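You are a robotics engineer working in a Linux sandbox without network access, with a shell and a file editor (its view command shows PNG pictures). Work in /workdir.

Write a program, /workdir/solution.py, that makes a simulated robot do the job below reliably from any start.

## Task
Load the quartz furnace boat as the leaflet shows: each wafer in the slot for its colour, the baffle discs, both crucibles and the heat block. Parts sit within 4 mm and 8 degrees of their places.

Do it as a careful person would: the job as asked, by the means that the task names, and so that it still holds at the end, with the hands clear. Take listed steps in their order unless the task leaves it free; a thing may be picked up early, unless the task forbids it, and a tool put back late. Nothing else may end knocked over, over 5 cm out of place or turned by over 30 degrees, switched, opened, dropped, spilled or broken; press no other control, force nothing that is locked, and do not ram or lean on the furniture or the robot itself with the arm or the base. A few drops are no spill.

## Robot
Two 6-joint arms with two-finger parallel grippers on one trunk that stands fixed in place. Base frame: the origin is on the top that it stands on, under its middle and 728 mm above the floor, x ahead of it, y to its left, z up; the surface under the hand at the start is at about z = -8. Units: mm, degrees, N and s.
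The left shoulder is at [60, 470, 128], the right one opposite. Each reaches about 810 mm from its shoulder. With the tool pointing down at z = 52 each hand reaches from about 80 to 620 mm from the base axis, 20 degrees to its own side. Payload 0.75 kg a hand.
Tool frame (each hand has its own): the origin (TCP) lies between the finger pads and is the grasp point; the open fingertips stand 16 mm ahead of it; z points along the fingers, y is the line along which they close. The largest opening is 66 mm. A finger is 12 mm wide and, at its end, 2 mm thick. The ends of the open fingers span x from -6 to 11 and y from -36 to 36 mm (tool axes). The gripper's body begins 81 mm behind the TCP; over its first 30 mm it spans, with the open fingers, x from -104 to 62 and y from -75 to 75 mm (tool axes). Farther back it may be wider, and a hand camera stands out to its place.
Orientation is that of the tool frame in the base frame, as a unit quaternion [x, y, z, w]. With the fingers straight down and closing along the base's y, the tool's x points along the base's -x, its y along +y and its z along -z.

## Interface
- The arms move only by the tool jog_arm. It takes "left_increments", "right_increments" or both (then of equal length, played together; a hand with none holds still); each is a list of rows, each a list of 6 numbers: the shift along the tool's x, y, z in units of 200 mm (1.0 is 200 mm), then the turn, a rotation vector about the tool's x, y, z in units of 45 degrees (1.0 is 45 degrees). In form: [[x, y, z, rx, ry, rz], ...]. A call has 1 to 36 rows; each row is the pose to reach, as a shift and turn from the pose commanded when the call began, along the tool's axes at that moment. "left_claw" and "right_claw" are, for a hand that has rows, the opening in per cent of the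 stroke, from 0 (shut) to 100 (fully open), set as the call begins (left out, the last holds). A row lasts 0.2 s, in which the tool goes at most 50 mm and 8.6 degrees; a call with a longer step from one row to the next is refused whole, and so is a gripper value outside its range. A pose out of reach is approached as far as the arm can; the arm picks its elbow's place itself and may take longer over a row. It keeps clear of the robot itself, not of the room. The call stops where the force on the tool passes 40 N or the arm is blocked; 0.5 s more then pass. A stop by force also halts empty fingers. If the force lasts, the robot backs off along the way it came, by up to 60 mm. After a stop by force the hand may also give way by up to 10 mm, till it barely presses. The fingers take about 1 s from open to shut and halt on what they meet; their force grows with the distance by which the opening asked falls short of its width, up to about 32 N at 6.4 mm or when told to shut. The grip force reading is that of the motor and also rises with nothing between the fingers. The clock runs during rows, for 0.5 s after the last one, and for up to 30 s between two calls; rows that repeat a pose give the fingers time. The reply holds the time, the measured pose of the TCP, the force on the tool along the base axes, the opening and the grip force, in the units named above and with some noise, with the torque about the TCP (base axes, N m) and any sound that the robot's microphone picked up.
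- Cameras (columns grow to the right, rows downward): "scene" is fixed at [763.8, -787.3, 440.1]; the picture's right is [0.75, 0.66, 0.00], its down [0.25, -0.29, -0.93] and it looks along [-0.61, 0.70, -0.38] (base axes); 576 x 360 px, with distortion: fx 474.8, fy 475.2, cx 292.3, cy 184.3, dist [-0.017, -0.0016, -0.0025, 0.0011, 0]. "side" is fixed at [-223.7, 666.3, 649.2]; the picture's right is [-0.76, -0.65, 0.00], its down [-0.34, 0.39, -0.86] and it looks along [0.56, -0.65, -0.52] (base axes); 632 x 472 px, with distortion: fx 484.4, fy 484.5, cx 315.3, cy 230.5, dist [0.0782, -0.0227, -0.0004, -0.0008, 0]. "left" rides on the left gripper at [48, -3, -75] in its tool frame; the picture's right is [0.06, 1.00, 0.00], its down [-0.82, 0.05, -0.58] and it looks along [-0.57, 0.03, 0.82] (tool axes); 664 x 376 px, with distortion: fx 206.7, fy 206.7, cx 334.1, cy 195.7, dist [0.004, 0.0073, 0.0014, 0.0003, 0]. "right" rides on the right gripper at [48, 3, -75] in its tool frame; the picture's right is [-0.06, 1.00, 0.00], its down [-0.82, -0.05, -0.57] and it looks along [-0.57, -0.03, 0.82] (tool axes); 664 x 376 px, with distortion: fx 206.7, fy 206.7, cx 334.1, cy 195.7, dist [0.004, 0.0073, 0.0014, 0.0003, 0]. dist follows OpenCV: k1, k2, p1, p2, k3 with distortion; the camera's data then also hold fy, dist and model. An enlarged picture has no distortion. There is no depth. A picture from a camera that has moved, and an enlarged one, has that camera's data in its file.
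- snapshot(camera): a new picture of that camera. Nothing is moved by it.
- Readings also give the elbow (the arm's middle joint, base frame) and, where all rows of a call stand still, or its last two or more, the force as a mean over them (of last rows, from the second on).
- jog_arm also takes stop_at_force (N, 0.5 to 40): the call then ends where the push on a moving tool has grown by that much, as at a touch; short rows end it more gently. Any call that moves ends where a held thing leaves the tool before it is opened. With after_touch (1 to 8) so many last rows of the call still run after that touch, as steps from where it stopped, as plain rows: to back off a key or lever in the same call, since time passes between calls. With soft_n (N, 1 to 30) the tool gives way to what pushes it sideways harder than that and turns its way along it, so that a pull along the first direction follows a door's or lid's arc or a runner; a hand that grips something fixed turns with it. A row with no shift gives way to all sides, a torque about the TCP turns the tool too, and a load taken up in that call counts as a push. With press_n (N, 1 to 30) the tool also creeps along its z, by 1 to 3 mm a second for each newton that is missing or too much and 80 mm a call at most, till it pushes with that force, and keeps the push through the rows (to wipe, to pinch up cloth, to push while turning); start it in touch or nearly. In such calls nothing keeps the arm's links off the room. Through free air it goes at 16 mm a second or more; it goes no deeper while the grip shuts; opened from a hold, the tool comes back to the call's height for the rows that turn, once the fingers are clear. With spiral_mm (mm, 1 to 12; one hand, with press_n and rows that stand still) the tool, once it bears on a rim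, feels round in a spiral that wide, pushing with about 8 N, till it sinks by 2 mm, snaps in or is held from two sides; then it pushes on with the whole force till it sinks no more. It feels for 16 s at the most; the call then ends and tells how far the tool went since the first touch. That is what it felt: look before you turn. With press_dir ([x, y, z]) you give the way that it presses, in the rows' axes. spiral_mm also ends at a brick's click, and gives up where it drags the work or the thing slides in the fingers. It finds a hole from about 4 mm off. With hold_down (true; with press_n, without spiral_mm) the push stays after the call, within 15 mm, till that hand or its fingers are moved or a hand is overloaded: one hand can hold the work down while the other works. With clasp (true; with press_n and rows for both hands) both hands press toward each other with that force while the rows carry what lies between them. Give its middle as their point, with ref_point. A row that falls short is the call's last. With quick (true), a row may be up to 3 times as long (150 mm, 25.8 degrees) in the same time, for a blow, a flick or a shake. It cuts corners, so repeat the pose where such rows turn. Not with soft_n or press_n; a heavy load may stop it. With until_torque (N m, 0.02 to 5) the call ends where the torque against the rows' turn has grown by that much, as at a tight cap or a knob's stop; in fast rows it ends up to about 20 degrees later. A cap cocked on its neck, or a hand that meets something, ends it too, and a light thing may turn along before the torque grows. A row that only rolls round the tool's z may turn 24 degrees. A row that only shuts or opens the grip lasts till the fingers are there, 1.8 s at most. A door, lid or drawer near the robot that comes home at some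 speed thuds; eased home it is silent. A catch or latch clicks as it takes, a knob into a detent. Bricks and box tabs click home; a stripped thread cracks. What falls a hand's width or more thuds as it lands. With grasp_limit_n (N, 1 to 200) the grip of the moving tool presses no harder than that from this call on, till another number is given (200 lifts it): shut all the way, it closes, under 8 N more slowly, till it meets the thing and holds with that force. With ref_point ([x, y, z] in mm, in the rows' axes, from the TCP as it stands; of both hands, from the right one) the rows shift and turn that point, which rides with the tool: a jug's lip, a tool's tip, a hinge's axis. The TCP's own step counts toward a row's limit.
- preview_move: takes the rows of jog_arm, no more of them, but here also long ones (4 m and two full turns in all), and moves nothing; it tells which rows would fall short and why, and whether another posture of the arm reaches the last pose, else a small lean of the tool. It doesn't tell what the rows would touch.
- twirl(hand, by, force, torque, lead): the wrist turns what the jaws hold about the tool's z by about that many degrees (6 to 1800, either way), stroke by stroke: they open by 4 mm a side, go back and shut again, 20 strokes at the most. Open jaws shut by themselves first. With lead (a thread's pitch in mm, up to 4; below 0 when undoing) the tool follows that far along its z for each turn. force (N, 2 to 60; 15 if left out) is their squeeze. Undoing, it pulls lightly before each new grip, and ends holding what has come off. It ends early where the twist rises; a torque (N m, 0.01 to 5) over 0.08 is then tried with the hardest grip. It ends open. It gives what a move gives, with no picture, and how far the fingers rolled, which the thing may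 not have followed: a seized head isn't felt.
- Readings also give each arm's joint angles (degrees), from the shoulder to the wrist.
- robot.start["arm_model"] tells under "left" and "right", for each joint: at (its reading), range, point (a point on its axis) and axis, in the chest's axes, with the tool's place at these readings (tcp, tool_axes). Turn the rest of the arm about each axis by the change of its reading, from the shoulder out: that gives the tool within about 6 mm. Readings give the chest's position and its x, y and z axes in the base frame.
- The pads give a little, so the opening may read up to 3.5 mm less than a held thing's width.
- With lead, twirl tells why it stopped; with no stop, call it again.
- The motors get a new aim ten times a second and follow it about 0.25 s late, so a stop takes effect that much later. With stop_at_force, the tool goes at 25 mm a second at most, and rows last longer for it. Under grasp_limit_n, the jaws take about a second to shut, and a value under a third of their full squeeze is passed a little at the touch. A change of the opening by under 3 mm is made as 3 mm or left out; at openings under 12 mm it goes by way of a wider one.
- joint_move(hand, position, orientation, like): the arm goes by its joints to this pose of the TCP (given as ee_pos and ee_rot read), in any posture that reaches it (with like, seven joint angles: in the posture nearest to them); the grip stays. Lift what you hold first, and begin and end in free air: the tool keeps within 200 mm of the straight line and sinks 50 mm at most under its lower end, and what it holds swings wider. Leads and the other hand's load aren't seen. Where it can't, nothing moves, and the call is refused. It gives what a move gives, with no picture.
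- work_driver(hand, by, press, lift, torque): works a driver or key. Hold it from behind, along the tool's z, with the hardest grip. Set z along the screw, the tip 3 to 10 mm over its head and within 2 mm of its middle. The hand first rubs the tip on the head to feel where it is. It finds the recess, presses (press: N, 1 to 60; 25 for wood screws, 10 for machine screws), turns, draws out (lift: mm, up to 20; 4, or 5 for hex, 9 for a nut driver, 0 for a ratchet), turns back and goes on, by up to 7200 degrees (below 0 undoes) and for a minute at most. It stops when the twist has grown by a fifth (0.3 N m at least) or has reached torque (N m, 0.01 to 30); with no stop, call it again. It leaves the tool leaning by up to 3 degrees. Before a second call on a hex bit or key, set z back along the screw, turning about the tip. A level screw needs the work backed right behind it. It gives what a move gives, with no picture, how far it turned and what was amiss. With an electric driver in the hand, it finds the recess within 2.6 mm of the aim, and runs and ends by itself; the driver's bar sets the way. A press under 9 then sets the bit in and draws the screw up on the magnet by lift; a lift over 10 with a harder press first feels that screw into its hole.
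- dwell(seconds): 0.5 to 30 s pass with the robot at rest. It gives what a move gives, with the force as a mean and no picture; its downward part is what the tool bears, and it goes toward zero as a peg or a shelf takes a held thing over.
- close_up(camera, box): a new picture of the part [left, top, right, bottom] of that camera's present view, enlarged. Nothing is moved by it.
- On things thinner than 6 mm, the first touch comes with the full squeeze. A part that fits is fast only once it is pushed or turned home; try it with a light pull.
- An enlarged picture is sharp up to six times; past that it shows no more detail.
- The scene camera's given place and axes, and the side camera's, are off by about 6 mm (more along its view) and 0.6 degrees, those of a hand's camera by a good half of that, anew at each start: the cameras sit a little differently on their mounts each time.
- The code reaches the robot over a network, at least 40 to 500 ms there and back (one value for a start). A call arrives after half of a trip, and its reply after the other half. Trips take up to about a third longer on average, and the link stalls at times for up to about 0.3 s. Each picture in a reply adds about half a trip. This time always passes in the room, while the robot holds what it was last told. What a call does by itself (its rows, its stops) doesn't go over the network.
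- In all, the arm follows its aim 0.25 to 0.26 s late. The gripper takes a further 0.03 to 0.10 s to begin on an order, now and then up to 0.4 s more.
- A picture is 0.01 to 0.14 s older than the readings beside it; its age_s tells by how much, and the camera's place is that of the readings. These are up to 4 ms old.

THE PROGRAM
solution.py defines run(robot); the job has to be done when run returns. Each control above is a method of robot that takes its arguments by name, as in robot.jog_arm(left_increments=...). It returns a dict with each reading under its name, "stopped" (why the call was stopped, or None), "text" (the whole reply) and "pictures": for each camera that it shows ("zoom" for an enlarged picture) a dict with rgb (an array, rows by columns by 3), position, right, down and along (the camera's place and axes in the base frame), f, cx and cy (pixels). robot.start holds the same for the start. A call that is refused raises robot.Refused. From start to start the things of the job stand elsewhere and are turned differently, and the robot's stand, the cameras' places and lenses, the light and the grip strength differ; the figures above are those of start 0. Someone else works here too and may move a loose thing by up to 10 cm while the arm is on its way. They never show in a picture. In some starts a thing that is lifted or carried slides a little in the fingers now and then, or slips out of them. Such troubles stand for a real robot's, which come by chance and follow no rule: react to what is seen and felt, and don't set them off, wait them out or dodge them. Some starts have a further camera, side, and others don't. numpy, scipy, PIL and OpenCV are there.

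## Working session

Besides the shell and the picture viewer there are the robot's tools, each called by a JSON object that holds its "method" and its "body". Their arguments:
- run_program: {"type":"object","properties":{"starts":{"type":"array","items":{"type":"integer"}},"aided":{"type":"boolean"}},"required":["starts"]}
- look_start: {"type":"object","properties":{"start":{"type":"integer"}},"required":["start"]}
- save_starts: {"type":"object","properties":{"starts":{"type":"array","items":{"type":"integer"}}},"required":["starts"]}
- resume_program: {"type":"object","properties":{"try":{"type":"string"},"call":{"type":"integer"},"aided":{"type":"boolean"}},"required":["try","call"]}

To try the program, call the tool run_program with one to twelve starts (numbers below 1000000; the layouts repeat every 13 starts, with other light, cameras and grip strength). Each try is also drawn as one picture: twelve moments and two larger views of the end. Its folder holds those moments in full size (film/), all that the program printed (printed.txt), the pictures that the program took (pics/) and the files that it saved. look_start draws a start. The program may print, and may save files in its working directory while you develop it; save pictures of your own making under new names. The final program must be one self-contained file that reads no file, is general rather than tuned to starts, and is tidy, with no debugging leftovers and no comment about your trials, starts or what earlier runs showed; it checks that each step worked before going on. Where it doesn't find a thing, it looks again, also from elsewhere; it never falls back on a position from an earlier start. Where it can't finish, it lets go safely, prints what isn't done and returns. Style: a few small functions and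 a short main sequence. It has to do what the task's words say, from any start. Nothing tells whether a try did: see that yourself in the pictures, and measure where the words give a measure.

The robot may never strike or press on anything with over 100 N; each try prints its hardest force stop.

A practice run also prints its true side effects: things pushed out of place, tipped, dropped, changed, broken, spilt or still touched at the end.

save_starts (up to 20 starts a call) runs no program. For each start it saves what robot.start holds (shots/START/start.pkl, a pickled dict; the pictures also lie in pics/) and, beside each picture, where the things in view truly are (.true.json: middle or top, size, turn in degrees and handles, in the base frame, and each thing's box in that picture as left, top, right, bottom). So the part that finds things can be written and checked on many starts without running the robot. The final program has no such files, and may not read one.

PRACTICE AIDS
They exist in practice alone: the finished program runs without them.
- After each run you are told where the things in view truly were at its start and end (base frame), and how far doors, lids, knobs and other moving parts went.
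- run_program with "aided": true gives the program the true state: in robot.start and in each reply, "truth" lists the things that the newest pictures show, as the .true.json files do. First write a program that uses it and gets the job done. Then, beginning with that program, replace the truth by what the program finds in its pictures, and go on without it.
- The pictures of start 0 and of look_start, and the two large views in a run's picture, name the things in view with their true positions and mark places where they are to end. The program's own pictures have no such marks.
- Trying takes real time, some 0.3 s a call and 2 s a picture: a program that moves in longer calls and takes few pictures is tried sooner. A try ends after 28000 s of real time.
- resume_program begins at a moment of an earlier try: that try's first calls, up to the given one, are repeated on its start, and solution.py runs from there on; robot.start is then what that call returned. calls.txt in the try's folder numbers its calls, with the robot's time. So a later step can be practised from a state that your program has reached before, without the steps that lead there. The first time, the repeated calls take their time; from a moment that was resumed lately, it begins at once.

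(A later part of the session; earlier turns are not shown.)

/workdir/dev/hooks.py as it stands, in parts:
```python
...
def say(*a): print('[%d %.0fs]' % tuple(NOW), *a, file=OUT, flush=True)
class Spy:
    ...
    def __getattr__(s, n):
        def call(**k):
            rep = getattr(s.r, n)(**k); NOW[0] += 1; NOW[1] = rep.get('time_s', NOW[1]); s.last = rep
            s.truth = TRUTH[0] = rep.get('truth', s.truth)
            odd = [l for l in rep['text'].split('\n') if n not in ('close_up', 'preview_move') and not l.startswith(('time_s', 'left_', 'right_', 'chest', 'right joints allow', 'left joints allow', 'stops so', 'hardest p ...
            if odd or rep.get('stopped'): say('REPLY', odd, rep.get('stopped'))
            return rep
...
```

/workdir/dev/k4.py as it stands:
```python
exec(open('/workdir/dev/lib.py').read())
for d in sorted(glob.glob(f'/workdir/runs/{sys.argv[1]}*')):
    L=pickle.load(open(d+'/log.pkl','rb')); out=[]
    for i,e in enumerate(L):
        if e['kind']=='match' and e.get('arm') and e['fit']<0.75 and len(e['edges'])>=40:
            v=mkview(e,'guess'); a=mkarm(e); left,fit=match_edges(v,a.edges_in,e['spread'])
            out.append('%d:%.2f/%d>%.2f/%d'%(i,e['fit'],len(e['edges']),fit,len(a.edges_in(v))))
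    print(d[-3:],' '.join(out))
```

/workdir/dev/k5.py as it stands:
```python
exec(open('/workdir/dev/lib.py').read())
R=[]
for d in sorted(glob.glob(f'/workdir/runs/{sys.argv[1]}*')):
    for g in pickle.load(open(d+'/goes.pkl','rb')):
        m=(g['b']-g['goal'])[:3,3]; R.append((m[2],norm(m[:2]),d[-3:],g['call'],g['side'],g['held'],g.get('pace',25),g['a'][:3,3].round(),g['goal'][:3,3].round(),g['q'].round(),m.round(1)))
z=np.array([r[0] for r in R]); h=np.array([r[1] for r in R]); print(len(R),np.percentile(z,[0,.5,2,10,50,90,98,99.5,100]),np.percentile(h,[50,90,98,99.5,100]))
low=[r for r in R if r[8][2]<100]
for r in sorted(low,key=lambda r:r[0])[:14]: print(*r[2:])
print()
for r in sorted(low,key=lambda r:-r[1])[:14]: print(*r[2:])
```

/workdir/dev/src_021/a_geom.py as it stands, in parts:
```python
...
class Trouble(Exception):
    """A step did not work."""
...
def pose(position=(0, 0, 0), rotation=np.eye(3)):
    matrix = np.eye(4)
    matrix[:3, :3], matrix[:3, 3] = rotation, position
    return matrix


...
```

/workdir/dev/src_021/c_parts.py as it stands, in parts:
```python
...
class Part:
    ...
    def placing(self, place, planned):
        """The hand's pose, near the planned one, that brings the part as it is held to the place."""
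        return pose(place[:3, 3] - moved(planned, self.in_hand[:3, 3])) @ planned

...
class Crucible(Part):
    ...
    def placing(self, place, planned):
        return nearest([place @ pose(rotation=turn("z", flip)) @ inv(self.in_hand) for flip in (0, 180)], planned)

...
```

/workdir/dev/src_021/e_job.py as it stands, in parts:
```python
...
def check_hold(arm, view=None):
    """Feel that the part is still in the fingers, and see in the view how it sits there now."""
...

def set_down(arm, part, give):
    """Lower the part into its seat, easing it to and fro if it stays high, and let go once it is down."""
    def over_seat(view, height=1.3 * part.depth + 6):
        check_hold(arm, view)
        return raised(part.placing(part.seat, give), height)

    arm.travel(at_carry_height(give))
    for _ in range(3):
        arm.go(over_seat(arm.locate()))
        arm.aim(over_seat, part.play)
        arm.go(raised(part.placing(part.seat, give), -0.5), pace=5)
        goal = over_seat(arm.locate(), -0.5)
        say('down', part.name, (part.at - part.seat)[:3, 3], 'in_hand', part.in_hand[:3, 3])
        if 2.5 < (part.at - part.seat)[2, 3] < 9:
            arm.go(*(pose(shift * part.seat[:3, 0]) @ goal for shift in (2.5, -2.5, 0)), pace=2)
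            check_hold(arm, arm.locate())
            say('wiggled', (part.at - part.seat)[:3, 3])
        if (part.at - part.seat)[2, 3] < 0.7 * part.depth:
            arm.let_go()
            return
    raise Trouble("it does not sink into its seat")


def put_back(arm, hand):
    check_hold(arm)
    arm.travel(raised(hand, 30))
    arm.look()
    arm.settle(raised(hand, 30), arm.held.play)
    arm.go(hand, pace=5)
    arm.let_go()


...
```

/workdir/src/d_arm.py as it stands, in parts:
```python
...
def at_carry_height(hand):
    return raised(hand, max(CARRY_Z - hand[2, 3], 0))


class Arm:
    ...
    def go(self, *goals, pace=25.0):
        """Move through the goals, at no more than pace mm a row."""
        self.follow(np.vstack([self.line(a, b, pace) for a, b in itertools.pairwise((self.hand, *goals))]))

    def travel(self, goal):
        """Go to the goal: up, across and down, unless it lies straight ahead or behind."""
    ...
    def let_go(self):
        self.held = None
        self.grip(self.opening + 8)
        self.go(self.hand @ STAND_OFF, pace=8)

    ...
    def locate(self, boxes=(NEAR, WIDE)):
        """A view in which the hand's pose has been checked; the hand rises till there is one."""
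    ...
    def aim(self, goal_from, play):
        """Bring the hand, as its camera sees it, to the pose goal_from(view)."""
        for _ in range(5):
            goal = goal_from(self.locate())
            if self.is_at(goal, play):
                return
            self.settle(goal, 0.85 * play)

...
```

```bash
cd /workdir; cp -r src dev/src_023; grep -H "TROUBLE\|REPLY\|wiggled\|SEATED.*False" runs/023*/dev.txt | cut -c1-200; grep -H "easing" runs/023*/dev.txt | grep -v "1.0 0 0 0.0"; python3 dev/k4.py 023; python3 dev/k5.py 023 | head -8; grep -h "down " runs/02[23]*/dev.txt | python3 -c "
import sys,re,numpy as np
R={}
for l in sys.stdin:
    m=re.search(r'down (\w+ \w+).*?\[(.*?)\]',l); R.setdefault(m[1],[]).append(np.array(m[2].split(),float))
for k,v in R.items(): v=np.array(v); print(k,len(v),v.min(0),v.max(0))"
```

```text
runs/023_start152/dev.txt:[287 468s] wiggled [5.51 0.77 6.73]
runs/023_start152/dev.txt:[330 534s] TROUBLE oxide crucible it is no longer where it was seen
runs/023_start157/dev.txt:[290 494s] wiggled [0.63 0.85 7.03]
runs/023_start157/dev.txt:[300 504s] wiggled [1.05 2.25 7.29]
runs/023_start160/dev.txt:[303 546s] wiggled [ 0.28 -1.16  2.74]
runs/023_start161/dev.txt:[1 1s] REPLY ['head pan, tilt: [-3.1, 46.0]'] None
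runs/023_start161/dev.txt:[2 2s] REPLY ['head pan, tilt: [-3.1, 46.0]'] None
runs/023_start161/dev.txt:[3 9s] REPLY ['head pan, tilt: [-3.1, 46.0]'] None
runs/023_start161/dev.txt:[4 10s] REPLY ['head pan, tilt: [-3.1, 46.0]'] None
runs/023_start161/dev.txt:[5 11s] REPLY ['head pan, tilt: [-3.1, 46.0]'] None
runs/023_start161/dev.txt:[6 14s] REPLY ['head pan, tilt: [-3.1, 46.0]'] None
runs/023_start161/dev.txt:[7 15s] REPLY ['head pan, tilt: [-3.1, 46.0]'] None
runs/023_start161/dev.txt:[9 17s] REPLY ['head pan, tilt: [-3.1, 46.0]'] None
runs/023_start161/dev.txt:[11 19s] REPLY ['head pan, tilt: [-3.1, 46.0]'] None
runs/023_start161/dev.txt:[14 26s] REPLY ['head pan, tilt: [-3.1, 46.0]'] None
runs/023_start161/dev.txt:[16 34s] REPLY ['head pan, tilt: [-3.1, 46.0]'] None
runs/023_start161/dev.txt:[17 36s] REPLY ['head pan, tilt: [-3.1, 46.0]'] None
runs/023_start161/dev.txt:[19 38s] REPLY ['head pan, tilt: [-3.1, 46.0]'] None
runs/023_start161/dev.txt:[20 46s] REPLY ['head pan, tilt: [-3.1, 46.0]'] None
runs/023_start161/dev.txt:[22 49s] REPLY ['head pan, tilt: [-3.1, 46.0]'] None
runs/023_start161/dev.txt:[24 52s] REPLY ['head pan, tilt: [-3.1, 46.0]'] None
runs/023_start161/dev.txt:[26 56s] REPLY ['head pan, tilt: [-3.1, 46.0]'] None
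runs/023_start161/dev.txt:[28 59s] REPLY ['head pan, tilt: [-3.1, 46.0]'] None
runs/023_start161/dev.txt:[30 62s] REPLY ['head pan, tilt: [-3.1, 46.0]'] None
runs/023_start161/dev.txt:[32 65s] REPLY ['head pan, tilt: [-3.1, 46.0]'] None
runs/023_start161/dev.txt:[34 72s] REPLY ['head pan, tilt: [-3.1, 46.0]'] None
runs/023_start161/dev.txt:[36 74s] REPLY ['head pan, tilt: [-3.1, 46.0]'] None
runs/023_start161/dev.txt:[38 76s] REPLY ['head pan, tilt: [-3.1, 46.0]'] None
runs/023_start161/dev.txt:[39 78s] REPLY ['head pan, tilt: [-3.1, 46.0]'] None
runs/023_start161/dev.txt:[40 85s] REPLY ['head pan, tilt: [-3.1, 46.0]'] None
runs/023_start161/dev.txt:[42 87s] REPLY ['head pan, tilt: [-3.1, 46.0]'] None
runs/023_start161/dev.txt:[44 88s] REPLY ['head pan, tilt: [-3.1, 46.0]'] None
runs/023_start161/dev.txt:[46 92s] REPLY ['head pan, tilt: [-3.1, 46.0]'] None
runs/023_start161/dev.txt:[48 93s] REPLY ['head pan, tilt: [-3.1, 46.0]'] None
runs/023_start161/dev.txt:[49 95s] REPLY ['head pan, tilt: [-3.1, 46.0]'] None
runs/023_start161/dev.txt:[50 98s] REPLY ['head pan, tilt: [-3.1, 46.0]'] None
runs/023_start161/dev.txt:[52 100s] REPLY ['head pan, tilt: [-3.1, 46.0]'] None
runs/023_start161/dev.txt:[54 108s] REPLY ['head pan, tilt: [-3.1, 46.0]'] None
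runs/023_start161/dev.txt:[55 109s] REPLY ['head pan, tilt: [-3.1, 46.0]'] None
runs/023_start161/dev.txt:[57 110s] REPLY ['head pan, tilt: [-3.1, 46.0]'] None
runs/023_start161/dev.txt:[59 112s] REPLY ['head pan, tilt: [-3.1, 46.0]'] None
runs/023_start161/dev.txt:[61 114s] REPLY ['head pan, tilt: [-3.1, 46.0]'] None
runs/023_start161/dev.txt:[62 115s] REPLY ['head pan, tilt: [-3.1, 46.0]'] None
runs/023_start161/dev.txt:[63 116s] REPLY ['head pan, tilt: [-3.1, 46.0]'] None
runs/023_start161/dev.txt:[64 118s] REPLY ['head pan, tilt: [-3.1, 46.0]'] None
runs/023_start161/dev.txt:[65 126s] REPLY ['head pan, tilt: [-3.1, 46.0]'] None
runs/023_start161/dev.txt:[67 128s] REPLY ['head pan, tilt: [-3.1, 46.0]'] None
runs/023_start161/dev.txt:[69 129s] REPLY ['head pan, tilt: [-3.1, 46.0]'] None
runs/023_start161/dev.txt:[70 130s] REPLY ['head pan, tilt: [-3.1, 46.0]'] None
runs/023_start161/dev.txt:[71 132s] REPLY ['head pan, tilt: [-3.1, 46.0]'] None
runs/023_start161/dev.txt:[73 135s] REPLY ['head pan, tilt: [-3.1, 46.0]'] None
runs/023_start161/dev.txt:[75 136s] REPLY ['head pan, tilt: [-3.1, 46.0]'] None
runs/023_start161/dev.txt:[76 138s] REPLY ['head pan, tilt: [-3.1, 46.0]'] None
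runs/023_start161/dev.txt:[77 141s] REPLY ['head pan, tilt: [-3.1, 46.0]'] None
runs/023_start161/dev.txt:[79 143s] REPLY ['head pan, tilt: [-3.1, 46.0]'] None
runs/023_start161/dev.txt:[81 151s] REPLY ['head pan, tilt: [-3.1, 46.0]'] None
runs/023_start161/dev.txt:[82 152s] REPLY ['head pan, tilt: [-3.1, 46.0]'] None
runs/023_start161/dev.txt:[84 153s] REPLY ['head pan, tilt: [-3.1, 46.0]'] None
runs/023_start161/dev.txt:[86 155s] REPLY ['head pan, tilt: [-3.1, 46.0]'] None
runs/023_start161/dev.txt:[88 156s] REPLY ['head pan, tilt: [-3.1, 46.0]'] None
runs/023_start161/dev.txt:[89 158s] REPLY ['head pan, tilt: [-3.1, 46.0]'] None
runs/023_start161/dev.txt:[90 159s] REPLY ['head pan, tilt: [-3.1, 46.0]'] None
runs/023_start161/dev.txt:[91 160s] REPLY ['head pan, tilt: [-3.1, 46.0]'] None
runs/023_start161/dev.txt:[92 161s] REPLY ['head pan, tilt: [-3.1, 46.0]'] None
runs/023_start161/dev.txt:[93 163s] REPLY ['head pan, tilt: [-3.1, 46.0]'] None
runs/023_start161/dev.txt:[94 171s] REPLY ['head pan, tilt: [-3.1, 46.0]'] None
runs/023_start161/dev.txt:[96 173s] REPLY ['head pan, tilt: [-3.1, 46.0]'] None
runs/023_start161/dev.txt:[98 174s] REPLY ['head pan, tilt: [-3.1, 46.0]'] None
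runs/023_start161/dev.txt:[100 177s] REPLY ['head pan, tilt: [-3.1, 46.0]'] None
runs/023_start161/dev.txt:[102 179s] REPLY ['head pan, tilt: [-3.1, 46.0]'] None
runs/023_start161/dev.txt:[103 181s] REPLY ['head pan, tilt: [-3.1, 46.0]'] None
runs/023_start161/dev.txt:[104 184s] REPLY ['head pan, tilt: [-3.1, 46.0]'] None
runs/023_start161/dev.txt:[106 186s] REPLY ['head pan, tilt: [-3.1, 46.0]'] None
runs/023_start161/dev.txt:[108 193s] REPLY ['head pan, tilt: [-3.1, 46.0]'] None
runs/023_start161/dev.txt:[110 195s] REPLY ['head pan, tilt: [-3.1, 46.0]'] None
runs/023_start161/dev.txt:[112 197s] REPLY ['head pan, tilt: [-3.1, 46.0]'] None
runs/023_start161/dev.txt:[114 199s] REPLY ['head pan, tilt: [-3.1, 46.0]'] None
runs/023_start161/dev.txt:[115 201s] REPLY ['head pan, tilt: [-3.1, 46.0]'] None
runs/023_start161/dev.txt:[116 208s] REPLY ['head pan, tilt: [-3.1, 46.0]'] None
runs/023_start161/dev.txt:[118 210s] REPLY ['head pan, tilt: [-3.1, 46.0]'] None
runs/023_start161/dev.txt:[120 212s] REPLY ['head pan, tilt: [-3.1, 46.0]'] None
runs/023_start161/dev.txt:[121 212s] REPLY ['head pan, tilt: [-3.1, 46.0]'] None
runs/023_start161/dev.txt:[123 214s] REPLY ['head pan, tilt: [-3.1, 46.0]'] None
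runs/023_start161/dev.txt:[125 217s] REPLY ['head pan, tilt: [-3.1, 46.0]'] None
runs/023_start161/dev.txt:[127 218s] REPLY ['head pan, tilt: [-3.1, 46.0]'] None
runs/023_start161/dev.txt:[128 220s] REPLY ['head pan, tilt: [-3.1, 46.0]'] None
runs/023_start161/dev.txt:[129 223s] REPLY ['head pan, tilt: [-3.1, 46.0]'] None
runs/023_start161/dev.txt:[131 225s] REPLY ['head pan, tilt: [-3.1, 46.0]'] None
runs/023_start161/dev.txt:[133 233s] REPLY ['head pan, tilt: [-3.1, 46.0]'] None
runs/023_start161/dev.txt:[135 235s] REPLY ['head pan, tilt: [-3.1, 46.0]'] None
runs/023_start161/dev.txt:[137 236s] REPLY ['head pan, tilt: [-3.1, 46.0]'] None
runs/023_start161/dev.txt:[138 238s] REPLY ['head pan, tilt: [-3.1, 46.0]'] None
runs/023_start161/dev.txt:[139 240s] REPLY ['head pan, tilt: [-3.1, 46.0]'] None
runs/023_start161/dev.txt:[140 248s] REPLY ['head pan, tilt: [-3.1, 46.0]'] None
runs/023_start161/dev.txt:[142 250s] REPLY ['head pan, tilt: [-3.1, 46.0]'] None
runs/023_start161/dev.txt:[144 251s] REPLY ['head pan, tilt: [-3.1, 46.0]'] None
runs/023_start161/dev.txt:[145 252s] REPLY ['head pan, tilt: [-3.1, 46.0]'] None
runs/023_start161/dev.txt:[146 253s] REPLY ['head pan, tilt: [-3.1, 46.0]'] None
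runs/023_start161/dev.txt:[148 256s] REPLY ['head pan, tilt: [-3.1, 46.0]'] None
runs/023_start161/dev.txt:[150 258s] REPLY ['head pan, tilt: [-3.1, 46.0]'] None
runs/023_start161/dev.txt:[151 260s] REPLY ['head pan, tilt: [-3.1, 46.0]'] None
runs/023_start161/dev.txt:[152 262s] REPLY ['head pan, tilt: [-3.1, 46.0]'] None
runs/023_start161/dev.txt:[154 264s] REPLY ['head pan, tilt: [-3.1, 46.0]'] None
runs/023_start161/dev.txt:[156 272s] REPLY ['head pan, tilt: [-3.1, 46.0]'] None
runs/023_start161/dev.txt:[158 274s] REPLY ['head pan, tilt: [-3.1, 46.0]'] None
runs/023_start161/dev.txt:[160 275s] REPLY ['head pan, tilt: [-3.1, 46.0]'] None
runs/023_start161/dev.txt:[161 277s] REPLY ['head pan, tilt: [-3.1, 46.0]'] None
runs/023_start161/dev.txt:[162 279s] REPLY ['head pan, tilt: [-3.1, 46.0]'] None
runs/023_start161/dev.txt:[163 286s] REPLY ['head pan, tilt: [-3.1, 46.0]'] None
runs/023_start161/dev.txt:[165 288s] REPLY ['head pan, tilt: [-3.1, 46.0]'] None
runs/023_start161/dev.txt:[167 290s] REPLY ['head pan, tilt: [-3.1, 46.0]'] None
runs/023_start161/dev.txt:[168 290s] REPLY ['head pan, tilt: [-3.1, 46.0]'] None
runs/023_start161/dev.txt:[169 292s] REPLY ['head pan, tilt: [-3.1, 46.0]'] None
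runs/023_start161/dev.txt:[170 292s] REPLY ['head pan, tilt: [-3.1, 46.0]'] None
runs/023_start161/dev.txt:[172 294s] REPLY ['head pan, tilt: [-3.1, 46.0]'] None
runs/023_start161/dev.txt:[173 295s] REPLY ['head pan, tilt: [-3.1, 46.0]'] None
runs/023_start161/dev.txt:[175 298s] REPLY ['head pan, tilt: [-3.1, 46.0]'] None
runs/023_start161/dev.txt:[177 300s] REPLY ['head pan, tilt: [-3.1, 46.0]'] None
runs/023_start161/dev.txt:[178 302s] REPLY ['head pan, tilt: [-3.1, 46.0]'] None
runs/023_start161/dev.txt:[179 304s] REPLY ['head pan, tilt: [-3.1, 46.0]'] None
runs/023_start161/dev.txt:[181 307s] REPLY ['head pan, tilt: [-3.1, 46.0]'] None
runs/023_start161/dev.txt:[183 314s] REPLY ['head pan, tilt: [-3.1, 46.0]'] None
runs/023_start161/dev.txt:[185 315s] REPLY ['head pan, tilt: [-3.1, 46.0]'] None
runs/023_start161/dev.txt:[187 318s] REPLY ['head pan, tilt: [-3.1, 46.0]'] None
runs/023_start161/dev.txt:[189 319s] REPLY ['head pan, tilt: [-3.1, 46.0]'] None
runs/023_start161/dev.txt:[190 321s] REPLY ['head pan, tilt: [-3.1, 46.0]'] None
runs/023_start161/dev.txt:[191 329s] REPLY ['head pan, tilt: [-3.1, 46.0]'] None
runs/023_start161/dev.txt:[193 330s] REPLY ['head pan, tilt: [-3.1, 46.0]'] None
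runs/023_start161/dev.txt:[195 334s] REPLY ['head pan, tilt: [-3.1, 46.0]'] None
runs/023_start161/dev.txt:[197 336s] REPLY ['head pan, tilt: [-3.1, 46.0]'] None
runs/023_start161/dev.txt:[198 338s] REPLY ['head pan, tilt: [-3.1, 46.0]'] None
runs/023_start161/dev.txt:[199 340s] REPLY ['head pan, tilt: [-3.1, 46.0]'] None
runs/023_start161/dev.txt:[201 342s] REPLY ['head pan, tilt: [-3.1, 46.0]'] None
runs/023_start161/dev.txt:[203 350s] REPLY ['head pan, tilt: [-3.1, 46.0]'] None
runs/023_start161/dev.txt:[205 353s] REPLY ['head pan, tilt: [-3.1, 46.0]'] None
runs/023_start161/dev.txt:[207 354s] REPLY ['head pan, tilt: [-3.1, 46.0]'] None
runs/023_start161/dev.txt:[208 355s] REPLY ['head pan, tilt: [-3.1, 46.0]'] None
runs/023_start161/dev.txt:[209 356s] REPLY ['head pan, tilt: [-3.1, 46.0]'] None
runs/023_start161/dev.txt:[210 358s] REPLY ['head pan, tilt: [-3.1, 46.0]'] None
runs/023_start161/dev.txt:[211 360s] REPLY ['head pan, tilt: [-3.1, 46.0]'] None
runs/023_start161/dev.txt:[212 368s] REPLY ['head pan, tilt: [-3.1, 46.0]'] None
runs/023_start161/dev.txt:[214 369s] REPLY ['head pan, tilt: [-3.1, 46.0]'] None
runs/023_start161/dev.txt:[216 371s] REPLY ['head pan, tilt: [-3.1, 46.0]'] None
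runs/023_start161/dev.txt:[217 372s] REPLY ['head pan, tilt: [-3.1, 46.0]'] None
runs/023_start161/dev.txt:[218 373s] REPLY ['head pan, tilt: [-3.1, 46.0]'] None
runs/023_start161/dev.txt:[219 374s] REPLY ['head pan, tilt: [-3.1, 46.0]'] None
runs/023_start161/dev.txt:[221 377s] REPLY ['head pan, tilt: [-3.1, 46.0]'] None
runs/023_start161/dev.txt:[223 378s] REPLY ['head pan, tilt: [-3.1, 46.0]'] None
runs/023_start161/dev.txt:[224 380s] REPLY ['head pan, tilt: [-3.1, 46.0]'] None
runs/023_start161/dev.txt:[225 383s] REPLY ['head pan, tilt: [-3.1, 46.0]'] None
runs/023_start161/dev.txt:[227 385s] REPLY ['head pan, tilt: [-3.1, 46.0]'] None
runs/023_start161/dev.txt:[229 392s] REPLY ['head pan, tilt: [-3.1, 46.0]'] None
runs/023_start161/dev.txt:[231 395s] REPLY ['head pan, tilt: [-3.1, 46.0]'] None
runs/023_start161/dev.txt:[233 397s] REPLY ['head pan, tilt: [-3.1, 46.0]'] None
runs/023_start161/dev.txt:[234 399s] REPLY ['head pan, tilt: [-3.1, 46.0]'] None
runs/023_start161/dev.txt:[235 406s] REPLY ['head pan, tilt: [-3.1, 46.0]'] None
runs/023_start161/dev.txt:[237 408s] REPLY ['head pan, tilt: [-3.1, 46.0]'] None
runs/023_start161/dev.txt:[239 411s] REPLY ['head pan, tilt: [-3.1, 46.0]'] None
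runs/023_start161/dev.txt:[241 412s] REPLY ['head pan, tilt: [-3.1, 46.0]'] None
runs/023_start161/dev.txt:[242 414s] REPLY ['head pan, tilt: [-3.1, 46.0]'] None
runs/023_start161/dev.txt:[243 417s] REPLY ['head pan, tilt: [-3.1, 46.0]'] None
runs/023_start161/dev.txt:[245 419s] REPLY ['head pan, tilt: [-3.1, 46.0]'] None
runs/023_start161/dev.txt:[247 427s] REPLY ['head pan, tilt: [-3.1, 46.0]'] None
runs/023_start161/dev.txt:[249 429s] REPLY ['head pan, tilt: [-3.1, 46.0]'] None
runs/023_start161/dev.txt:[251 431s] REPLY ['head pan, tilt: [-3.1, 46.0]'] None
runs/023_start161/dev.txt:[252 432s] REPLY ['head pan, tilt: [-3.1, 46.0]'] None
runs/023_start161/dev.txt:[253 434s] REPLY ['head pan, tilt: [-3.1, 46.0]'] None
runs/023_start161/dev.txt:[254 442s] REPLY ['head pan, tilt: [-3.1, 46.0]'] None
runs/023_start161/dev.txt:[256 444s] REPLY ['head pan, tilt: [-3.1, 46.0]'] None
runs/023_start161/dev.txt:[258 447s] REPLY ['head pan, tilt: [-3.1, 46.0]'] None
runs/023_start161/dev.txt:[260 448s] REPLY ['head pan, tilt: [-3.1, 46.0]'] None
runs/023_start161/dev.txt:[261 450s] REPLY ['head pan, tilt: [-3.1, 46.0]'] None
runs/023_start161/dev.txt:[262 453s] REPLY ['head pan, tilt: [-3.1, 46.0]'] None
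runs/023_start161/dev.txt:[264 459s] REPLY ['head pan, tilt: [-3.1, 46.0]'] None
runs/023_start161/dev.txt:[265 466s] REPLY ['head pan, tilt: [-3.1, 46.0]'] None
runs/023_start161/dev.txt:[266 467s] REPLY ['head pan, tilt: [-3.1, 46.0]'] None
runs/023_start161/dev.txt:[268 469s] REPLY ['head pan, tilt: [-3.1, 46.0]'] None
runs/023_start161/dev.txt:[270 470s] REPLY ['head pan, tilt: [-3.1, 46.0]'] None
runs/023_start161/dev.txt:[272 472s] REPLY ['head pan, tilt: [-3.1, 46.0]'] None
runs/023_start161/dev.txt:[274 478s] REPLY ['head pan, tilt: [-3.1, 46.0]'] None
runs/023_start161/dev.txt:[276 479s] REPLY ['head pan, tilt: [-3.1, 46.0]'] None
runs/023_start161/dev.txt:[278 480s] REPLY ['head pan, tilt: [-3.1, 46.0]'] None
runs/023_start161/dev.txt:[279 482s] REPLY ['head pan, tilt: [-3.1, 46.0]'] None
runs/023_start161/dev.txt:[281 484s] REPLY ['head pan, tilt: [-3.1, 46.0]'] None
runs/023_start161/dev.txt:[282 486s] REPLY ['head pan, tilt: [-3.1, 46.0]'] None
runs/023_start161/dev.txt:[283 493s] REPLY ['head pan, tilt: [-3.1, 46.0]'] None
runs/023_start161/dev.txt:[285 495s] REPLY ['head pan, tilt: [-3.1, 46.0]'] None
runs/023_start161/dev.txt:[287 497s] REPLY ['head pan, tilt: [-3.1, 46.0]'] None
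runs/023_start161/dev.txt:[288 498s] REPLY ['head pan, tilt: [-3.1, 46.0]'] None
runs/023_start161/dev.txt:[289 499s] REPLY ['head pan, tilt: [-3.1, 46.0]'] None
runs/023_start161/dev.txt:[290 500s] REPLY ['head pan, tilt: [-3.1, 46.0]'] None
runs/023_start161/dev.txt:[292 501s] REPLY ['head pan, tilt: [-3.1, 46.0]'] None
runs/023_start161/dev.txt:[293 502s] REPLY ['head pan, tilt: [-3.1, 46.0]'] None
runs/023_start161/dev.txt:[294 503s] REPLY ['head pan, tilt: [-3.1, 46.0]'] None
runs/023_start161/dev.txt:[295 504s] REPLY ['head pan, tilt: [-3.1, 46.0]'] None
runs/023_start161/dev.txt:[297 506s] REPLY ['head pan, tilt: [-3.1, 46.0]'] None
runs/023_start161/dev.txt:[298 507s] REPLY ['head pan, tilt: [-3.1, 46.0]'] None
runs/023_start161/dev.txt:[300 509s] REPLY ['head pan, tilt: [-3.1, 46.0]'] None
runs/023_start161/dev.txt:[302 511s] REPLY ['head pan, tilt: [-3.1, 46.0]'] None
runs/023_start161/dev.txt:[303 513s] REPLY ['head pan, tilt: [-3.1, 46.0]'] None
runs/023_start161/dev.txt:[304 514s] REPLY ['head pan, tilt: [-3.1, 46.0]'] None
runs/023_start161/dev.txt:[306 523s] REPLY ['head pan, tilt: [-3.1, 46.0]'] None
runs/023_start161/dev.txt:[307 524s] REPLY ['head pan, tilt: [-3.1, 46.0]'] None
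runs/023_start161/dev.txt:[308 525s] REPLY ['head pan, tilt: [-3.1, 46.0]'] None
runs/023_start161/dev.txt:[310 530s] REPLY ['head pan, tilt: [-3.1, 46.0]'] None
runs/023_start161/dev.txt:[312 532s] REPLY ['head pan, tilt: [-3.1, 46.0]'] None
runs/023_start161/dev.txt:[314 534s] REPLY ['head pan, tilt: [-3.1, 46.0]'] None
runs/023_start161/dev.txt:[316 536s] REPLY ['head pan, tilt: [-3.1, 46.0]'] None
runs/023_start161/dev.txt:[317 537s] REPLY ['head pan, tilt: [-3.1, 46.0]'] None
runs/023_start161/dev.txt:[318 539s] REPLY ['head pan, tilt: [-3.1, 46.0]'] None
runs/023_start161/dev.txt:[319 546s] REPLY ['head pan, tilt: [-3.1, 46.0]'] None
runs/023_start161/dev.txt:[321 548s] REPLY ['head pan, tilt: [-3.1, 46.0]'] None
runs/023_start161/dev.txt:[323 550s] REPLY ['head pan, tilt: [-3.1, 46.0]'] None
runs/023_start161/dev.txt:[324 550s] REPLY ['head pan, tilt: [-3.1, 46.0]'] None
runs/023_start161/dev.txt:[326 552s] REPLY ['head pan, tilt: [-3.1, 46.0]'] None
runs/023_start161/dev.txt:[328 554s] REPLY ['head pan, tilt: [-3.1, 46.0]'] None
runs/023_start161/dev.txt:[329 557s] REPLY ['head pan, tilt: [-3.1, 46.0]'] None
runs/023_start161/dev.txt:[330 558s] REPLY ['head pan, tilt: [-3.1, 46.0]'] None
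runs/023_start161/dev.txt:[332 560s] REPLY ['head pan, tilt: [-3.1, 46.0]'] None
runs/023_start161/dev.txt:[334 568s] REPLY ['head pan, tilt: [-3.1, 46.0]'] None
runs/023_start161/dev.txt:[341 575s] REPLY ['head pan, tilt: [-3.1, 46.0]'] None
runs/023_start161/dev.txt:[343 577s] REPLY ['head pan, tilt: [-3.1, 46.0]'] None
runs/023_start161/dev.txt:[345 579s] REPLY ['head pan, tilt: [-3.1, 46.0]'] None
runs/023_start161/dev.txt:[347 581s] REPLY ['head pan, tilt: [-3.1, 46.0]'] None
runs/023_start161/dev.txt:[348 582s] REPLY ['head pan, tilt: [-3.1, 46.0]'] None
runs/023_start161/dev.txt:[349 584s] REPLY ['head pan, tilt: [-3.1, 46.0]'] None
runs/023_start161/dev.txt:[350 586s] REPLY ['head pan, tilt: [-3.1, 46.0]'] None
runs/023_start161/dev.txt:[351 591s] REPLY ['head pan, tilt: [-3.1, 46.0]'] None
runs/023_start161/dev.txt:[353 593s] REPLY ['head pan, tilt: [-3.1, 46.0]'] None
runs/023_start161/dev.txt:[355 595s] REPLY ['head pan, tilt: [-3.1, 46.0]'] None
runs/023_start161/dev.txt:[357 597s] REPLY ['head pan, tilt: [-3.1, 46.0]'] None
runs/023_start161/dev.txt:[358 599s] REPLY ['head pan, tilt: [-3.1, 46.0]'] None
runs/023_start161/dev.txt:[359 600s] REPLY ['head pan, tilt: [-3.1, 46.0]'] None
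runs/023_start161/dev.txt:[361 601s] REPLY ['head pan, tilt: [-3.1, 46.0]'] None
runs/023_start161/dev.txt:[363 604s] REPLY ['head pan, tilt: [-3.1, 46.0]'] None
runs/023_start161/dev.txt:[365 606s] REPLY ['head pan, tilt: [-3.1, 46.0]'] None
runs/023_start161/dev.txt:[367 608s] REPLY ['head pan, tilt: [-3.1, 46.0]'] None
runs/023_start161/dev.txt:[369 610s] REPLY ['head pan, tilt: [-3.1, 46.0]'] None
runs/023_start161/dev.txt:[371 612s] REPLY ['head pan, tilt: [-3.1, 46.0]'] None
runs/023_start161/dev.txt:[373 614s] REPLY ['head pan, tilt: [-3.1, 46.0]'] None
runs/023_start161/dev.txt:[375 616s] REPLY ['head pan, tilt: [-3.1, 46.0]'] None
runs/023_start161/dev.txt:[377 618s] REPLY ['head pan, tilt: [-3.1, 46.0]'] None
runs/023_start161/dev.txt:[379 620s] REPLY ['head pan, tilt: [-3.1, 46.0]'] None
runs/023_start161/dev.txt:[381 622s] REPLY ['head pan, tilt: [-3.1, 46.0]'] None
runs/023_start161/dev.txt:[383 630s] REPLY ['head pan, tilt: [-3.1, 46.0]'] None
runs/023_start161/dev.txt:[385 634s] REPLY ['head pan, tilt: [-3.1, 46.0]'] None
runs/023_start161/dev.txt:[387 642s] REPLY ['head pan, tilt: [-3.1, 46.0]'] None
runs/023_start161/dev.txt:[388 643s] REPLY ['head pan, tilt: [-3.1, 46.0]'] None
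runs/023_start152/dev.txt:[129 196s] easing 0.5 3 0 0.010926269188665572
runs/023_start161/dev.txt:[340 568s] easing 1.0 0 0 4.758269357735017
150 
151 109:0.68/146>0.68/146
152 63:0.72/109>0.72/109
153 26:0.69/101>0.69/101 74:0.67/132>0.67/132
154 145:0.62/59>0.62/59
155 52:0.70/103>0.70/103
156 71:0.69/125>0.69/125
157 
158 141:0.42/71>0.42/71
159 147:0.70/63>0.70/63
160 144:0.72/69>0.72/69
161 
2148 [-9.   -6.34 -4.77 -2.19 -0.38  0.97  1.97  3.11  8.45] [0.84 1.64 2.37 3.15 5.26]
157 292 right sulfur crucible 25 [  1. 167.  28.] [  0. 166.  35.] [ 62.  36.  73.   1.  73. -26.] [-0.3 -1.8 -9. ]
154 197 left dummy wafer of slot 9 25 [ -2.  41. 119.] [-2. 40. 77.] [-68.  50.  42.  15.  85. -69.] [-0.1  2.2 -8.7]
155 86 right coated wafer of slot 5 8 [ 46. 305.  47.] [ 45. 305.  76.] [ 57.  55.  46.  47.  37. -59.] [ 0.8 -1.9 -8.1]
158 42 right coated wafer of slot 3 8 [-75. 304.  45.] [-75. 305.  76.] [ 75.  50.  49.  19.  39. -19.] [-0.4 -1.3 -7.7]
160 142 right coated wafer of slot 7 8 [-75. 304.  44.] [-75. 305.  76.] [ 72.  51.  48.  27.  46. -42.] [ 0.3 -0.9 -7.6]
155 243 right baffle disc of slot 10 8 [-15. 304.  46.] [-15. 305.  76.] [ 63.  51.  49.  31.  41. -41.] [-0.3 -0.9 -7.5]
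152 68 right coated wafer of slot 4 8 [ 15. 307.  46.] [ 15. 305.  75.] [ 64.  46.  53.  11.  54. -27.] [-0.9 -0.9 -7.3]
coated wafer 138 [-1.31 -0.79 -0.53] [1.34 0.82 1.8 ]
dummy wafer 46 [-0.81 -0.74 -0.19] [1.57 0.77 1.48]
baffle disc 46 [-0.47 -0.71 -0.34] [4.9  1.02 8.17]
oxide crucible 23 [-0.69 -1.36 -1.11] [0.67 0.49 4.18]
sulfur crucible 27 [-0.89 -1.72  0.18] [1.02 3.75 6.94]
heat block 24 [-1.11 -0.87 -1.28] [0.81 1.7  0.88]
```

View /workdir/runs/023_start152/film.png

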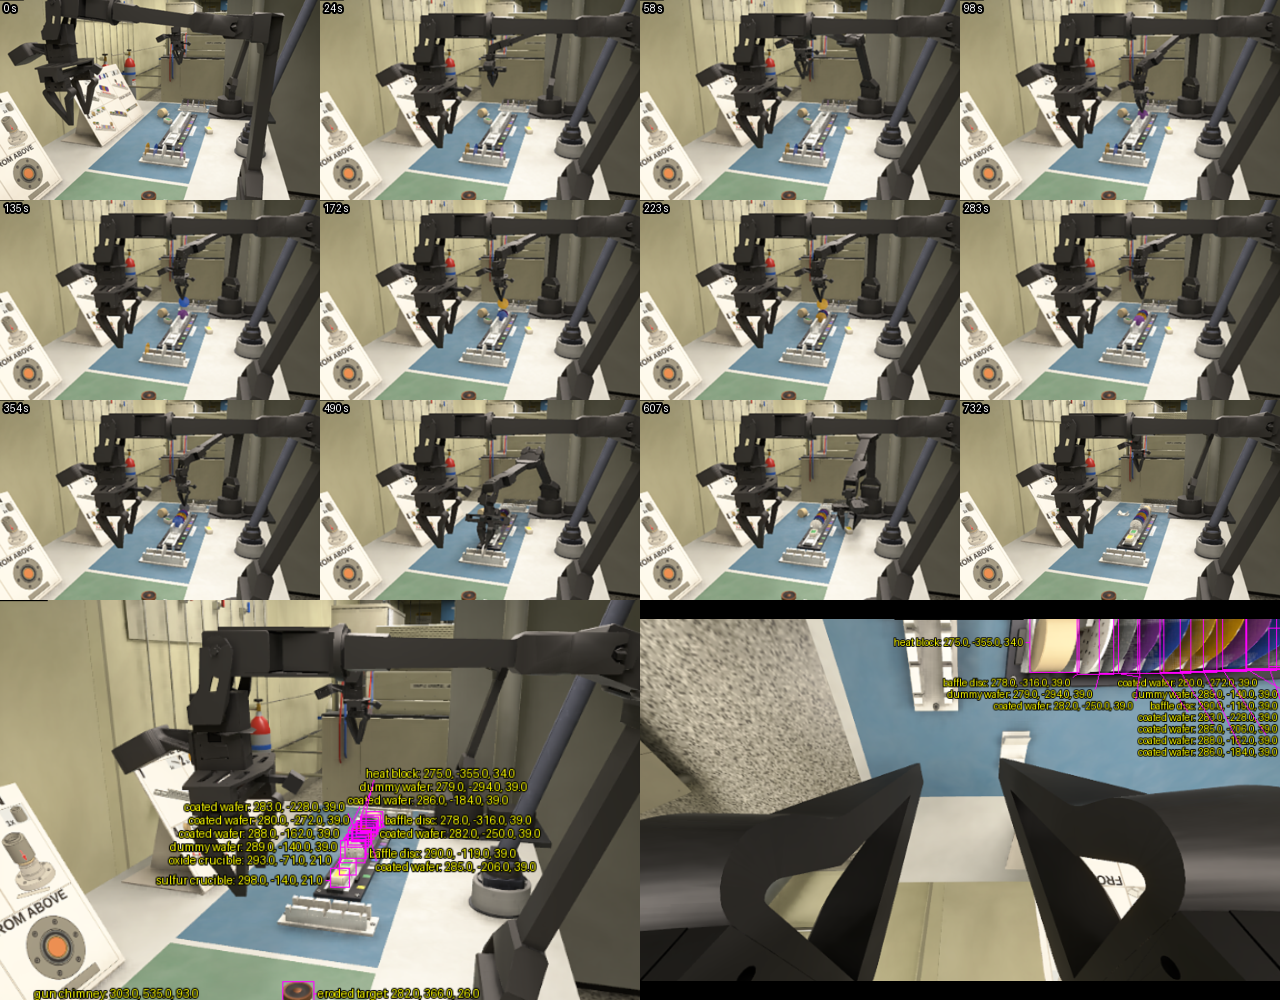

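```bash
cd /workdir && sed -i "s/'stops so',/'stops so', 'head pan',/" dev/hooks.py; awk -F'[][ ]' '$2>=270 && $2<=292' runs/023_start152/dev.txt | grep -v squeeze | cut -c1-150; echo; awk -F'[][ ]' '$2>=278 && $2<=314' runs/023_start157/dev.txt | grep -v squeeze | cut -c1-150
```

```text
[270 439s] match#116 fit 0.94 n 216 innov [ 0.06 -0.15 -0.1   0.05  0.02 -0.01] maha 0.2 hand [ -15.72 -285.89   67.43] cpu 0.1
[272 441s] match#117 fit 0.90 n 185 innov [ 0.01  0.03  0.11 -0.04  0.    0.01] maha 0.2 hand [ -15.6  -303.83   45.57] cpu 0.1
[273 443s] opening 1.8 miss [ 0.47  0.04 -0.33 -0.    0.06  0.29]
[276 453s] match#118 fit 0.94 n 446 innov [ 0.32  0.12 -0.08 -0.09  0.05  0.03] maha 0.5 hand [  -0.72 -136.56  120.21] cpu 0.2
[276 453s] hold#119 [ 0.  0.  0.  0. -0. -0.] true-est None
[278 455s] match#120 fit 0.98 n 279 innov [-0.05 -0.1  -0.29 -0.02  0.01 -0.01] maha 0.4 hand [   4.27 -137.85   80.94] cpu 0.2
[278 455s] hold#121 [ 0.  0.  0.  0. -0. -0.] true-est None
[283 460s] match#122 fit 0.93 n 268 innov [ 0.14  0.23  0.4  -0.03  0.03  0.02] maha 0.5 hand [   5.76 -136.58   78.82] cpu 0.2
[283 460s] hold#123 [ 0.  0.  0.  0. -0. -0.] true-est None
[285 464s] match#124 fit 0.87 n 168 innov [ 0.08 -0.11 -0.26  0.06 -0.1  -0.04] maha 0.8 hand [  10.79 -135.11   57.16] cpu 0.1
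[285 464s] hold#125 [ 0.  0.  0.  0. -0. -0.] true-est None
[285 464s] down baffle disc of slot 1 [4.9  0.97 8.17] in_hand [6.08 0.   8.16]
[287 468s] match#126 fit 0.84 n 161 innov [-0.14  0.09 -0.14 -0.06  0.06 -0.01] maha 0.6 hand [  11.35 -135.39   55.76] cpu 0.1
[287 468s] hold#127 [ 0.  0.  0.  0. -0. -0.] true-est None
[287 468s] wiggled [5.51 0.77 6.73]
[291 475s] match#128 fit 0.95 n 391 innov [-0.25 -0.39  0.67  0.13  0.06  0.05] maha 1.0 hand [   5.62 -206.96  124.04] cpu 0.2
[291 475s] match#129 fit 0.95 n 117 innov [-0.99 -0.09  0.72  0.01  0.19  0.01] maha 1.3 hand  cpu 0.0
[291 475s] SEATED baffle disc of slot 1 (array([-0.12,  0.45,  0.45, -0.17, -0.  , -0.08]), np.True_)
[291 475s] PART baffle disc of slot 10 [-14.9 304.8  35.1]

[280 484s] match#146 fit 1.00 n 129 innov [ 0.16  0.78  0.28 -0.11  0.13 -0.07] maha 0.6 hand [ -0.2  165.25 119.03] cpu 0.1
[280 484s] hold#147 [-0.82  0.02  1.5   0.07  1.    0.07] true-est None
[282 486s] match#148 fit 0.99 n 89 innov [ 0.22 -0.58 -0.22  0.13  0.02  0.  ] maha 0.5 hand [ -1.08 166.37  33.15] cpu 0.1
[282 486s] hold#149 [-0.07  0.01 -0.03  0.04  0.1   0.04] true-est None
[286 489s] match#150 fit 0.99 n 85 innov [0.11 0.23 0.08 0.02 0.02 0.01] maha 0.4 hand [ -0.21 166.83  33.39] cpu 0.1
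[286 489s] hold#151 [ 0.02 -0.04 -0.12  0.    0.08 -0.1 ] true-est None
[288 491s] match#152 fit 0.99 n 81 innov [-0.18 -0.01 -0.14  0.07 -0.03  0.01] maha 0.3 hand [  0.58 168.31  27.28] cpu 0.1
[288 491s] hold#153 [ 0.33  0.05 -0.08 -0.08 -2.53  0.15] true-est None
[288 491s] down sulfur crucible [0.54 1.98 6.07] in_hand [ 0.3   0.03 -1.79]
[290 494s] match#154 fit 0.99 n 83 innov [ 0.03  0.03  0.15  0.09  0.03 -0.02] maha 0.5 hand [  0.7  167.22  28.06] cpu 0.1
[290 494s] hold#155 [-0.11  0.02  0.16 -0.07  0.2  -0.03] true-est None
[290 494s] wiggled [0.63 0.85 7.03]
[291 494s] match#156 fit 0.98 n 83 innov [-0.03  0.05 -0.    0.07  0.   -0.  ] maha 0.4 hand [  0.66 167.25  28.06] cpu 0.1
[291 494s] hold#157 [-0.01 -0.01  0.02 -0.06  0.03 -0.  ] true-est None
[293 496s] match#158 fit 0.99 n 97 innov [ 0.14 -0.19 -0.1   0.04  0.06  0.06] maha 0.3 hand [  0.03 164.16  25.79] cpu 0.1
[293 496s] hold#159 [-0.1  -0.05  0.29 -0.01 -0.17 -0.05] true-est None
[296 498s] match#160 fit 0.97 n 90 innov [-0.16  0.24 -0.14  0.01 -0.04 -0.06] maha 0.3 hand [  0.12 166.31  34.79] cpu 0.1
[296 498s] hold#161 [ 0.24 -0.   -0.56 -0.07 -0.05  0.06] true-est None
[298 500s] match#162 fit 0.98 n 84 innov [-0.06  0.01 -0.08  0.05 -0.03 -0.02] maha 0.3 hand [  0.31 168.29  28.18] cpu 0.1
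[298 500s] hold#163 [ 0.01 -0.    0.04 -0.01 -0.28  0.05] true-est None
[298 500s] down sulfur crucible [0.31 2.07 6.94] in_hand [ 0.28 -0.01 -1.75]
[300 504s] match#164 fit 0.98 n 84 innov [0.19 0.14 0.03 0.02 0.03 0.  ] maha 0.3 hand [  1.07 168.69  28.18] cpu 0.1
[300 504s] hold#165 [-0.22  0.02  0.36  0.    0.4  -0.02] true-est None
[300 504s] wiggled [1.05 2.25 7.29]
[301 504s] match#166 fit 0.96 n 84 innov [ 0.    0.03 -0.02  0.04 -0.02  0.  ] maha 0.3 hand [  1.05 168.68  28.2 ] cpu 0.1
[301 504s] hold#167 [-0.02  0.    0.03  0.01  0.04 -0.  ] true-est None
[303 505s] match#168 fit 0.98 n 90 innov [ 0.02 -0.11  0.39  0.01  0.    0.02] maha 0.4 hand [ -0.53 166.55  33.97] cpu 0.1
[303 505s] hold#169 [-0.05 -0.02  0.23 -0.06 -0.21 -0.12] true-est None
[305 508s] match#170 fit 0.97 n 94 innov [-0.06 -0.24 -0.25  0.06  0.01  0.1 ] maha 0.4 hand [  0.7  165.63  23.02] cpu 0.1
[305 508s] hold#171 [ 0.04  0.04 -0.19 -0.03  1.16  0.02] true-est None
[305 508s] down sulfur crucible [ 0.67 -0.82  2.2 ] in_hand [ 0.54  0.02 -2.16]
[309 512s] match#172 fit 0.98 n 108 innov [-0.11  0.55  0.11 -0.02  0.06 -0.06] maha 0.5 hand [  0.6  165.36  52.18] cpu 0.1
[309 512s] SEATED sulfur crucible (array([-0.46, -0.64,  2.07, -0.18,  0.18,  0.2 ]), np.True_)
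[309 512s] PART heat block [ 198.59 -181.49   25.59]
[311 514s] easing 1.0 0 0 0.0
[311 514s] plan heat block right 46.0 [58. -5. -0.] [0. 0. 0.]
[313 521s] match#174 fit 0.00 n 0 innov [0. 0. 0. 0. 0. 0.] maha 0.0 hand [ 198.25 -184.17  109.01] cpu 0.0
```

```bash
cd /workdir && cat > dev/k6.py <<'E'
import glob,re,sys,numpy as np
np.set_printoptions(precision=1,suppress=True)
n=0;A=[]
for f in sorted(sum([glob.glob(f'/workdir/runs/{r}*/dev.txt') for r in sys.argv[1:]],[])):
    H=[]
    for l in open(f):
        m=re.search(r'match#.*hand \[(.*?)\]',l)
        if m: H.append(np.array(m[1].split(),float))
        m=re.search(r'down (\w+) crucible \[(.*?)\]',l)
        if m:
            n+=1; d=np.array(m[2].split(),float); hov=d-(H[-1]-H[-2]); A.append([m[1]=='sulfur',*hov,*d])
            if d[2]>2.5: print('\n',f[14:26],m[1],'hover',hov,'down',d,end=' ')
            cr=True
        elif ' down ' in l: cr=False
        if 'wiggled' in l and cr: print('wig',l.split('wiggled')[1].strip(),end='')
A=np.array(A); print('\n',n)
for k in (0,1): B=A[(A[:,0]==k)&(A[:,6]<4.2)]; print(len(B),B.mean(0),B.std(0),B.min(0),B.max(0))
E
python3 dev/k6.py 014 017 021 022 023
```

```text
wig [ 0.35 -0.37  1.82]wig [ 0.4  -1.48  2.17]
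 017_start121 sulfur hover [ 0.3 -0.3 13.9] down [-0.7 -1.   2.9] wig [ 0.12 -1.38  1.57]
 017_start124 oxide hover [-2.6 -1.9 14. ] down [-2.1 -1.5  5.4] wig [-0.95 -0.9  -0.38]
 022_start134 sulfur hover [-0.7 -0.2 13. ] down [-0.3 -1.3  2.7] wig [ 0.31 -2.17  2.31]
 022_start142 sulfur hover [-0.4  0.9 13.6] down [1.  2.6 6.8] wig [0.77 3.3  7.11]
 022_start142 sulfur hover [-0.2  0.5 13.3] down [-0.   3.8  6.8] wig [0.22 3.15 7.16]
 022_start143 oxide hover [-0.1  1.1 13.5] down [-0.2  0.1  4.2] wig [ 0.52 -2.08  2.38]
 023_start157 sulfur hover [-0.2  0.5 12.2] down [0.5 2.  6.1] wig [0.63 0.85 7.03]
 023_start157 sulfur hover [ 0.1  0.1 13.6] down [0.3 2.1 6.9] wig [1.05 2.25 7.29]
 023_start160 sulfur hover [-0.7 -0.1 13.5] down [-0.5 -1.7  3.3] wig [ 0.28 -1.16  2.74]
 104
49 [ 0.  -0.1  0.  13.4 -0.  -0.3  0.5] [0.  0.3 0.5 1.  0.5 0.6 1. ] [ 0.  -0.8 -1.2 11.4 -0.8 -1.4 -2.7] [ 0.   0.8  1.1 16.   0.8  1.7  4.2]
50 [ 1.  -0.2 -0.1 13.3  0.1 -0.5  1.3] [0.  0.6 0.7 1.6 0.5 0.6 0.7] [ 1.  -3.3 -3.9  5.4 -1.1 -1.7  0.2] [ 1.   0.7  1.  15.9  1.   1.5  3.3]
```

```bash
cd /workdir && python3 - <<'E'
p='src/e_job.py'; s=open(p).read()
old=s[s.index('def set_down'):s.index('def put_back')]
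new='''def set_down(arm, part, give):
    """Lower the part into its seat and let go once it is down; if it catches, ease it to and fro, then aim anew."""
    def over_seat(view, height=1.3 * part.depth + 6):
        check_hold(arm, view)
        return pose((*-drift, height)) @ part.placing(part.seat, give)

    drift = np.zeros(2)
    arm.travel(at_carry_height(give))
    for _ in range(5):
        arm.go(over_seat(arm.locate()))
        arm.aim(over_seat, part.play)
        arm.go(over_seat(None, -0.5), pace=5)
        goal = over_seat(arm.locate(), -0.5)
        miss = (part.at - part.seat)[:3, 3]
        say('down', part.name, miss, 'in_hand', part.in_hand[:3, 3])
        if 2.5 < miss[2] < 9:
            arm.go(*(pose(shift * part.seat[:3, 0]) @ goal for shift in (2.5, -2.5, 0)), pace=2)
            check_hold(arm, arm.locate())
            say('wiggled', (part.at - part.seat)[:3, 3])
        if (part.at - part.seat)[2, 3] < 0.7 * part.depth:
            arm.let_go()
            return
        drift = np.clip(drift + 0.6 * miss[:2], -1.5, 1.5)
    raise Trouble("it does not sink into its seat")


'''
open(p,'w').write(s.replace(old,new))
E
grep -H "SEATED.*array" runs/02[123]*/dev.txt runs/017*/dev.txt | python3 -c "
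import sys,re,numpy as np
np.set_printoptions(precision=2,suppress=True)
R={}
for l in sys.stdin:
    m=re.search(r'SEATED (\w+ \w+).*?array\(\[(.*?)\]',l); R.setdefault(m[1],[]).append(np.array(m[2].split(','),float))
for k,v in R.items(): v=np.array(v); print(k,len(v),v.mean(0),v.min(0),v.max(0),np.sort(np.linalg.norm(v[:,:3],axis=1))[-3:])"; grep -c "SEATED.* False" runs/02[123]*/dev.txt runs/017*/dev.txt | grep -v ":0"
```

```text
coated wafer 477 [ 0.03  0.09 -0.12  0.38  0.   -0.01] [-0.43 -0.74 -0.45 -1.16  0.   -0.43] [0.27 0.95 0.22 2.03 0.   0.42] [0.86 0.87 1.  ]
dummy wafer 156 [ 0.03  0.05 -0.13  0.4   0.   -0.05] [-0.23 -0.79 -0.41 -1.46  0.   -0.42] [0.29 0.84 0.25 1.26 0.   0.29] [0.81 0.83 0.85]
baffle disc 156 [ 0.05  0.08  0.31 -0.3   0.   -0.11] [-0.15 -0.65  0.01 -0.8  -0.   -0.37] [ 0.28  0.79  0.66  0.24 -0.    0.32] [0.9  0.94 1.04]
oxide crucible 78 [ 0.09  0.02  0.04 -0.03 -0.14  0.13] [-1.31 -0.9  -1.1  -1.39 -1.28 -0.59] [1.69 0.82 1.04 0.85 1.3  0.85] [1.76 1.9  2.06]
sulfur crucible 78 [ 0.05 -0.07  1.59  0.46  0.03 -0.02] [-1.57 -0.95  0.57 -1.32 -1.36 -0.49] [1.87 1.11 2.42 2.6  1.88 0.52] [2.77 3.   3.12]
heat block 79 [-0.1  -0.01 -0.06  0.07  0.   -0.36] [-0.73 -1.24 -0.75 -0.67  0.   -5.13] [0.24 1.15 3.73 1.77 0.   0.51] [1.32 1.37 4.  ]
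runs/021_start133/dev.txt:2
runs/022_start140/dev.txt:2
runs/017_start113/dev.txt:2
runs/017_start125/dev.txt:2
runs/017_start127/dev.txt:2
runs/017_start131/dev.txt:2
```

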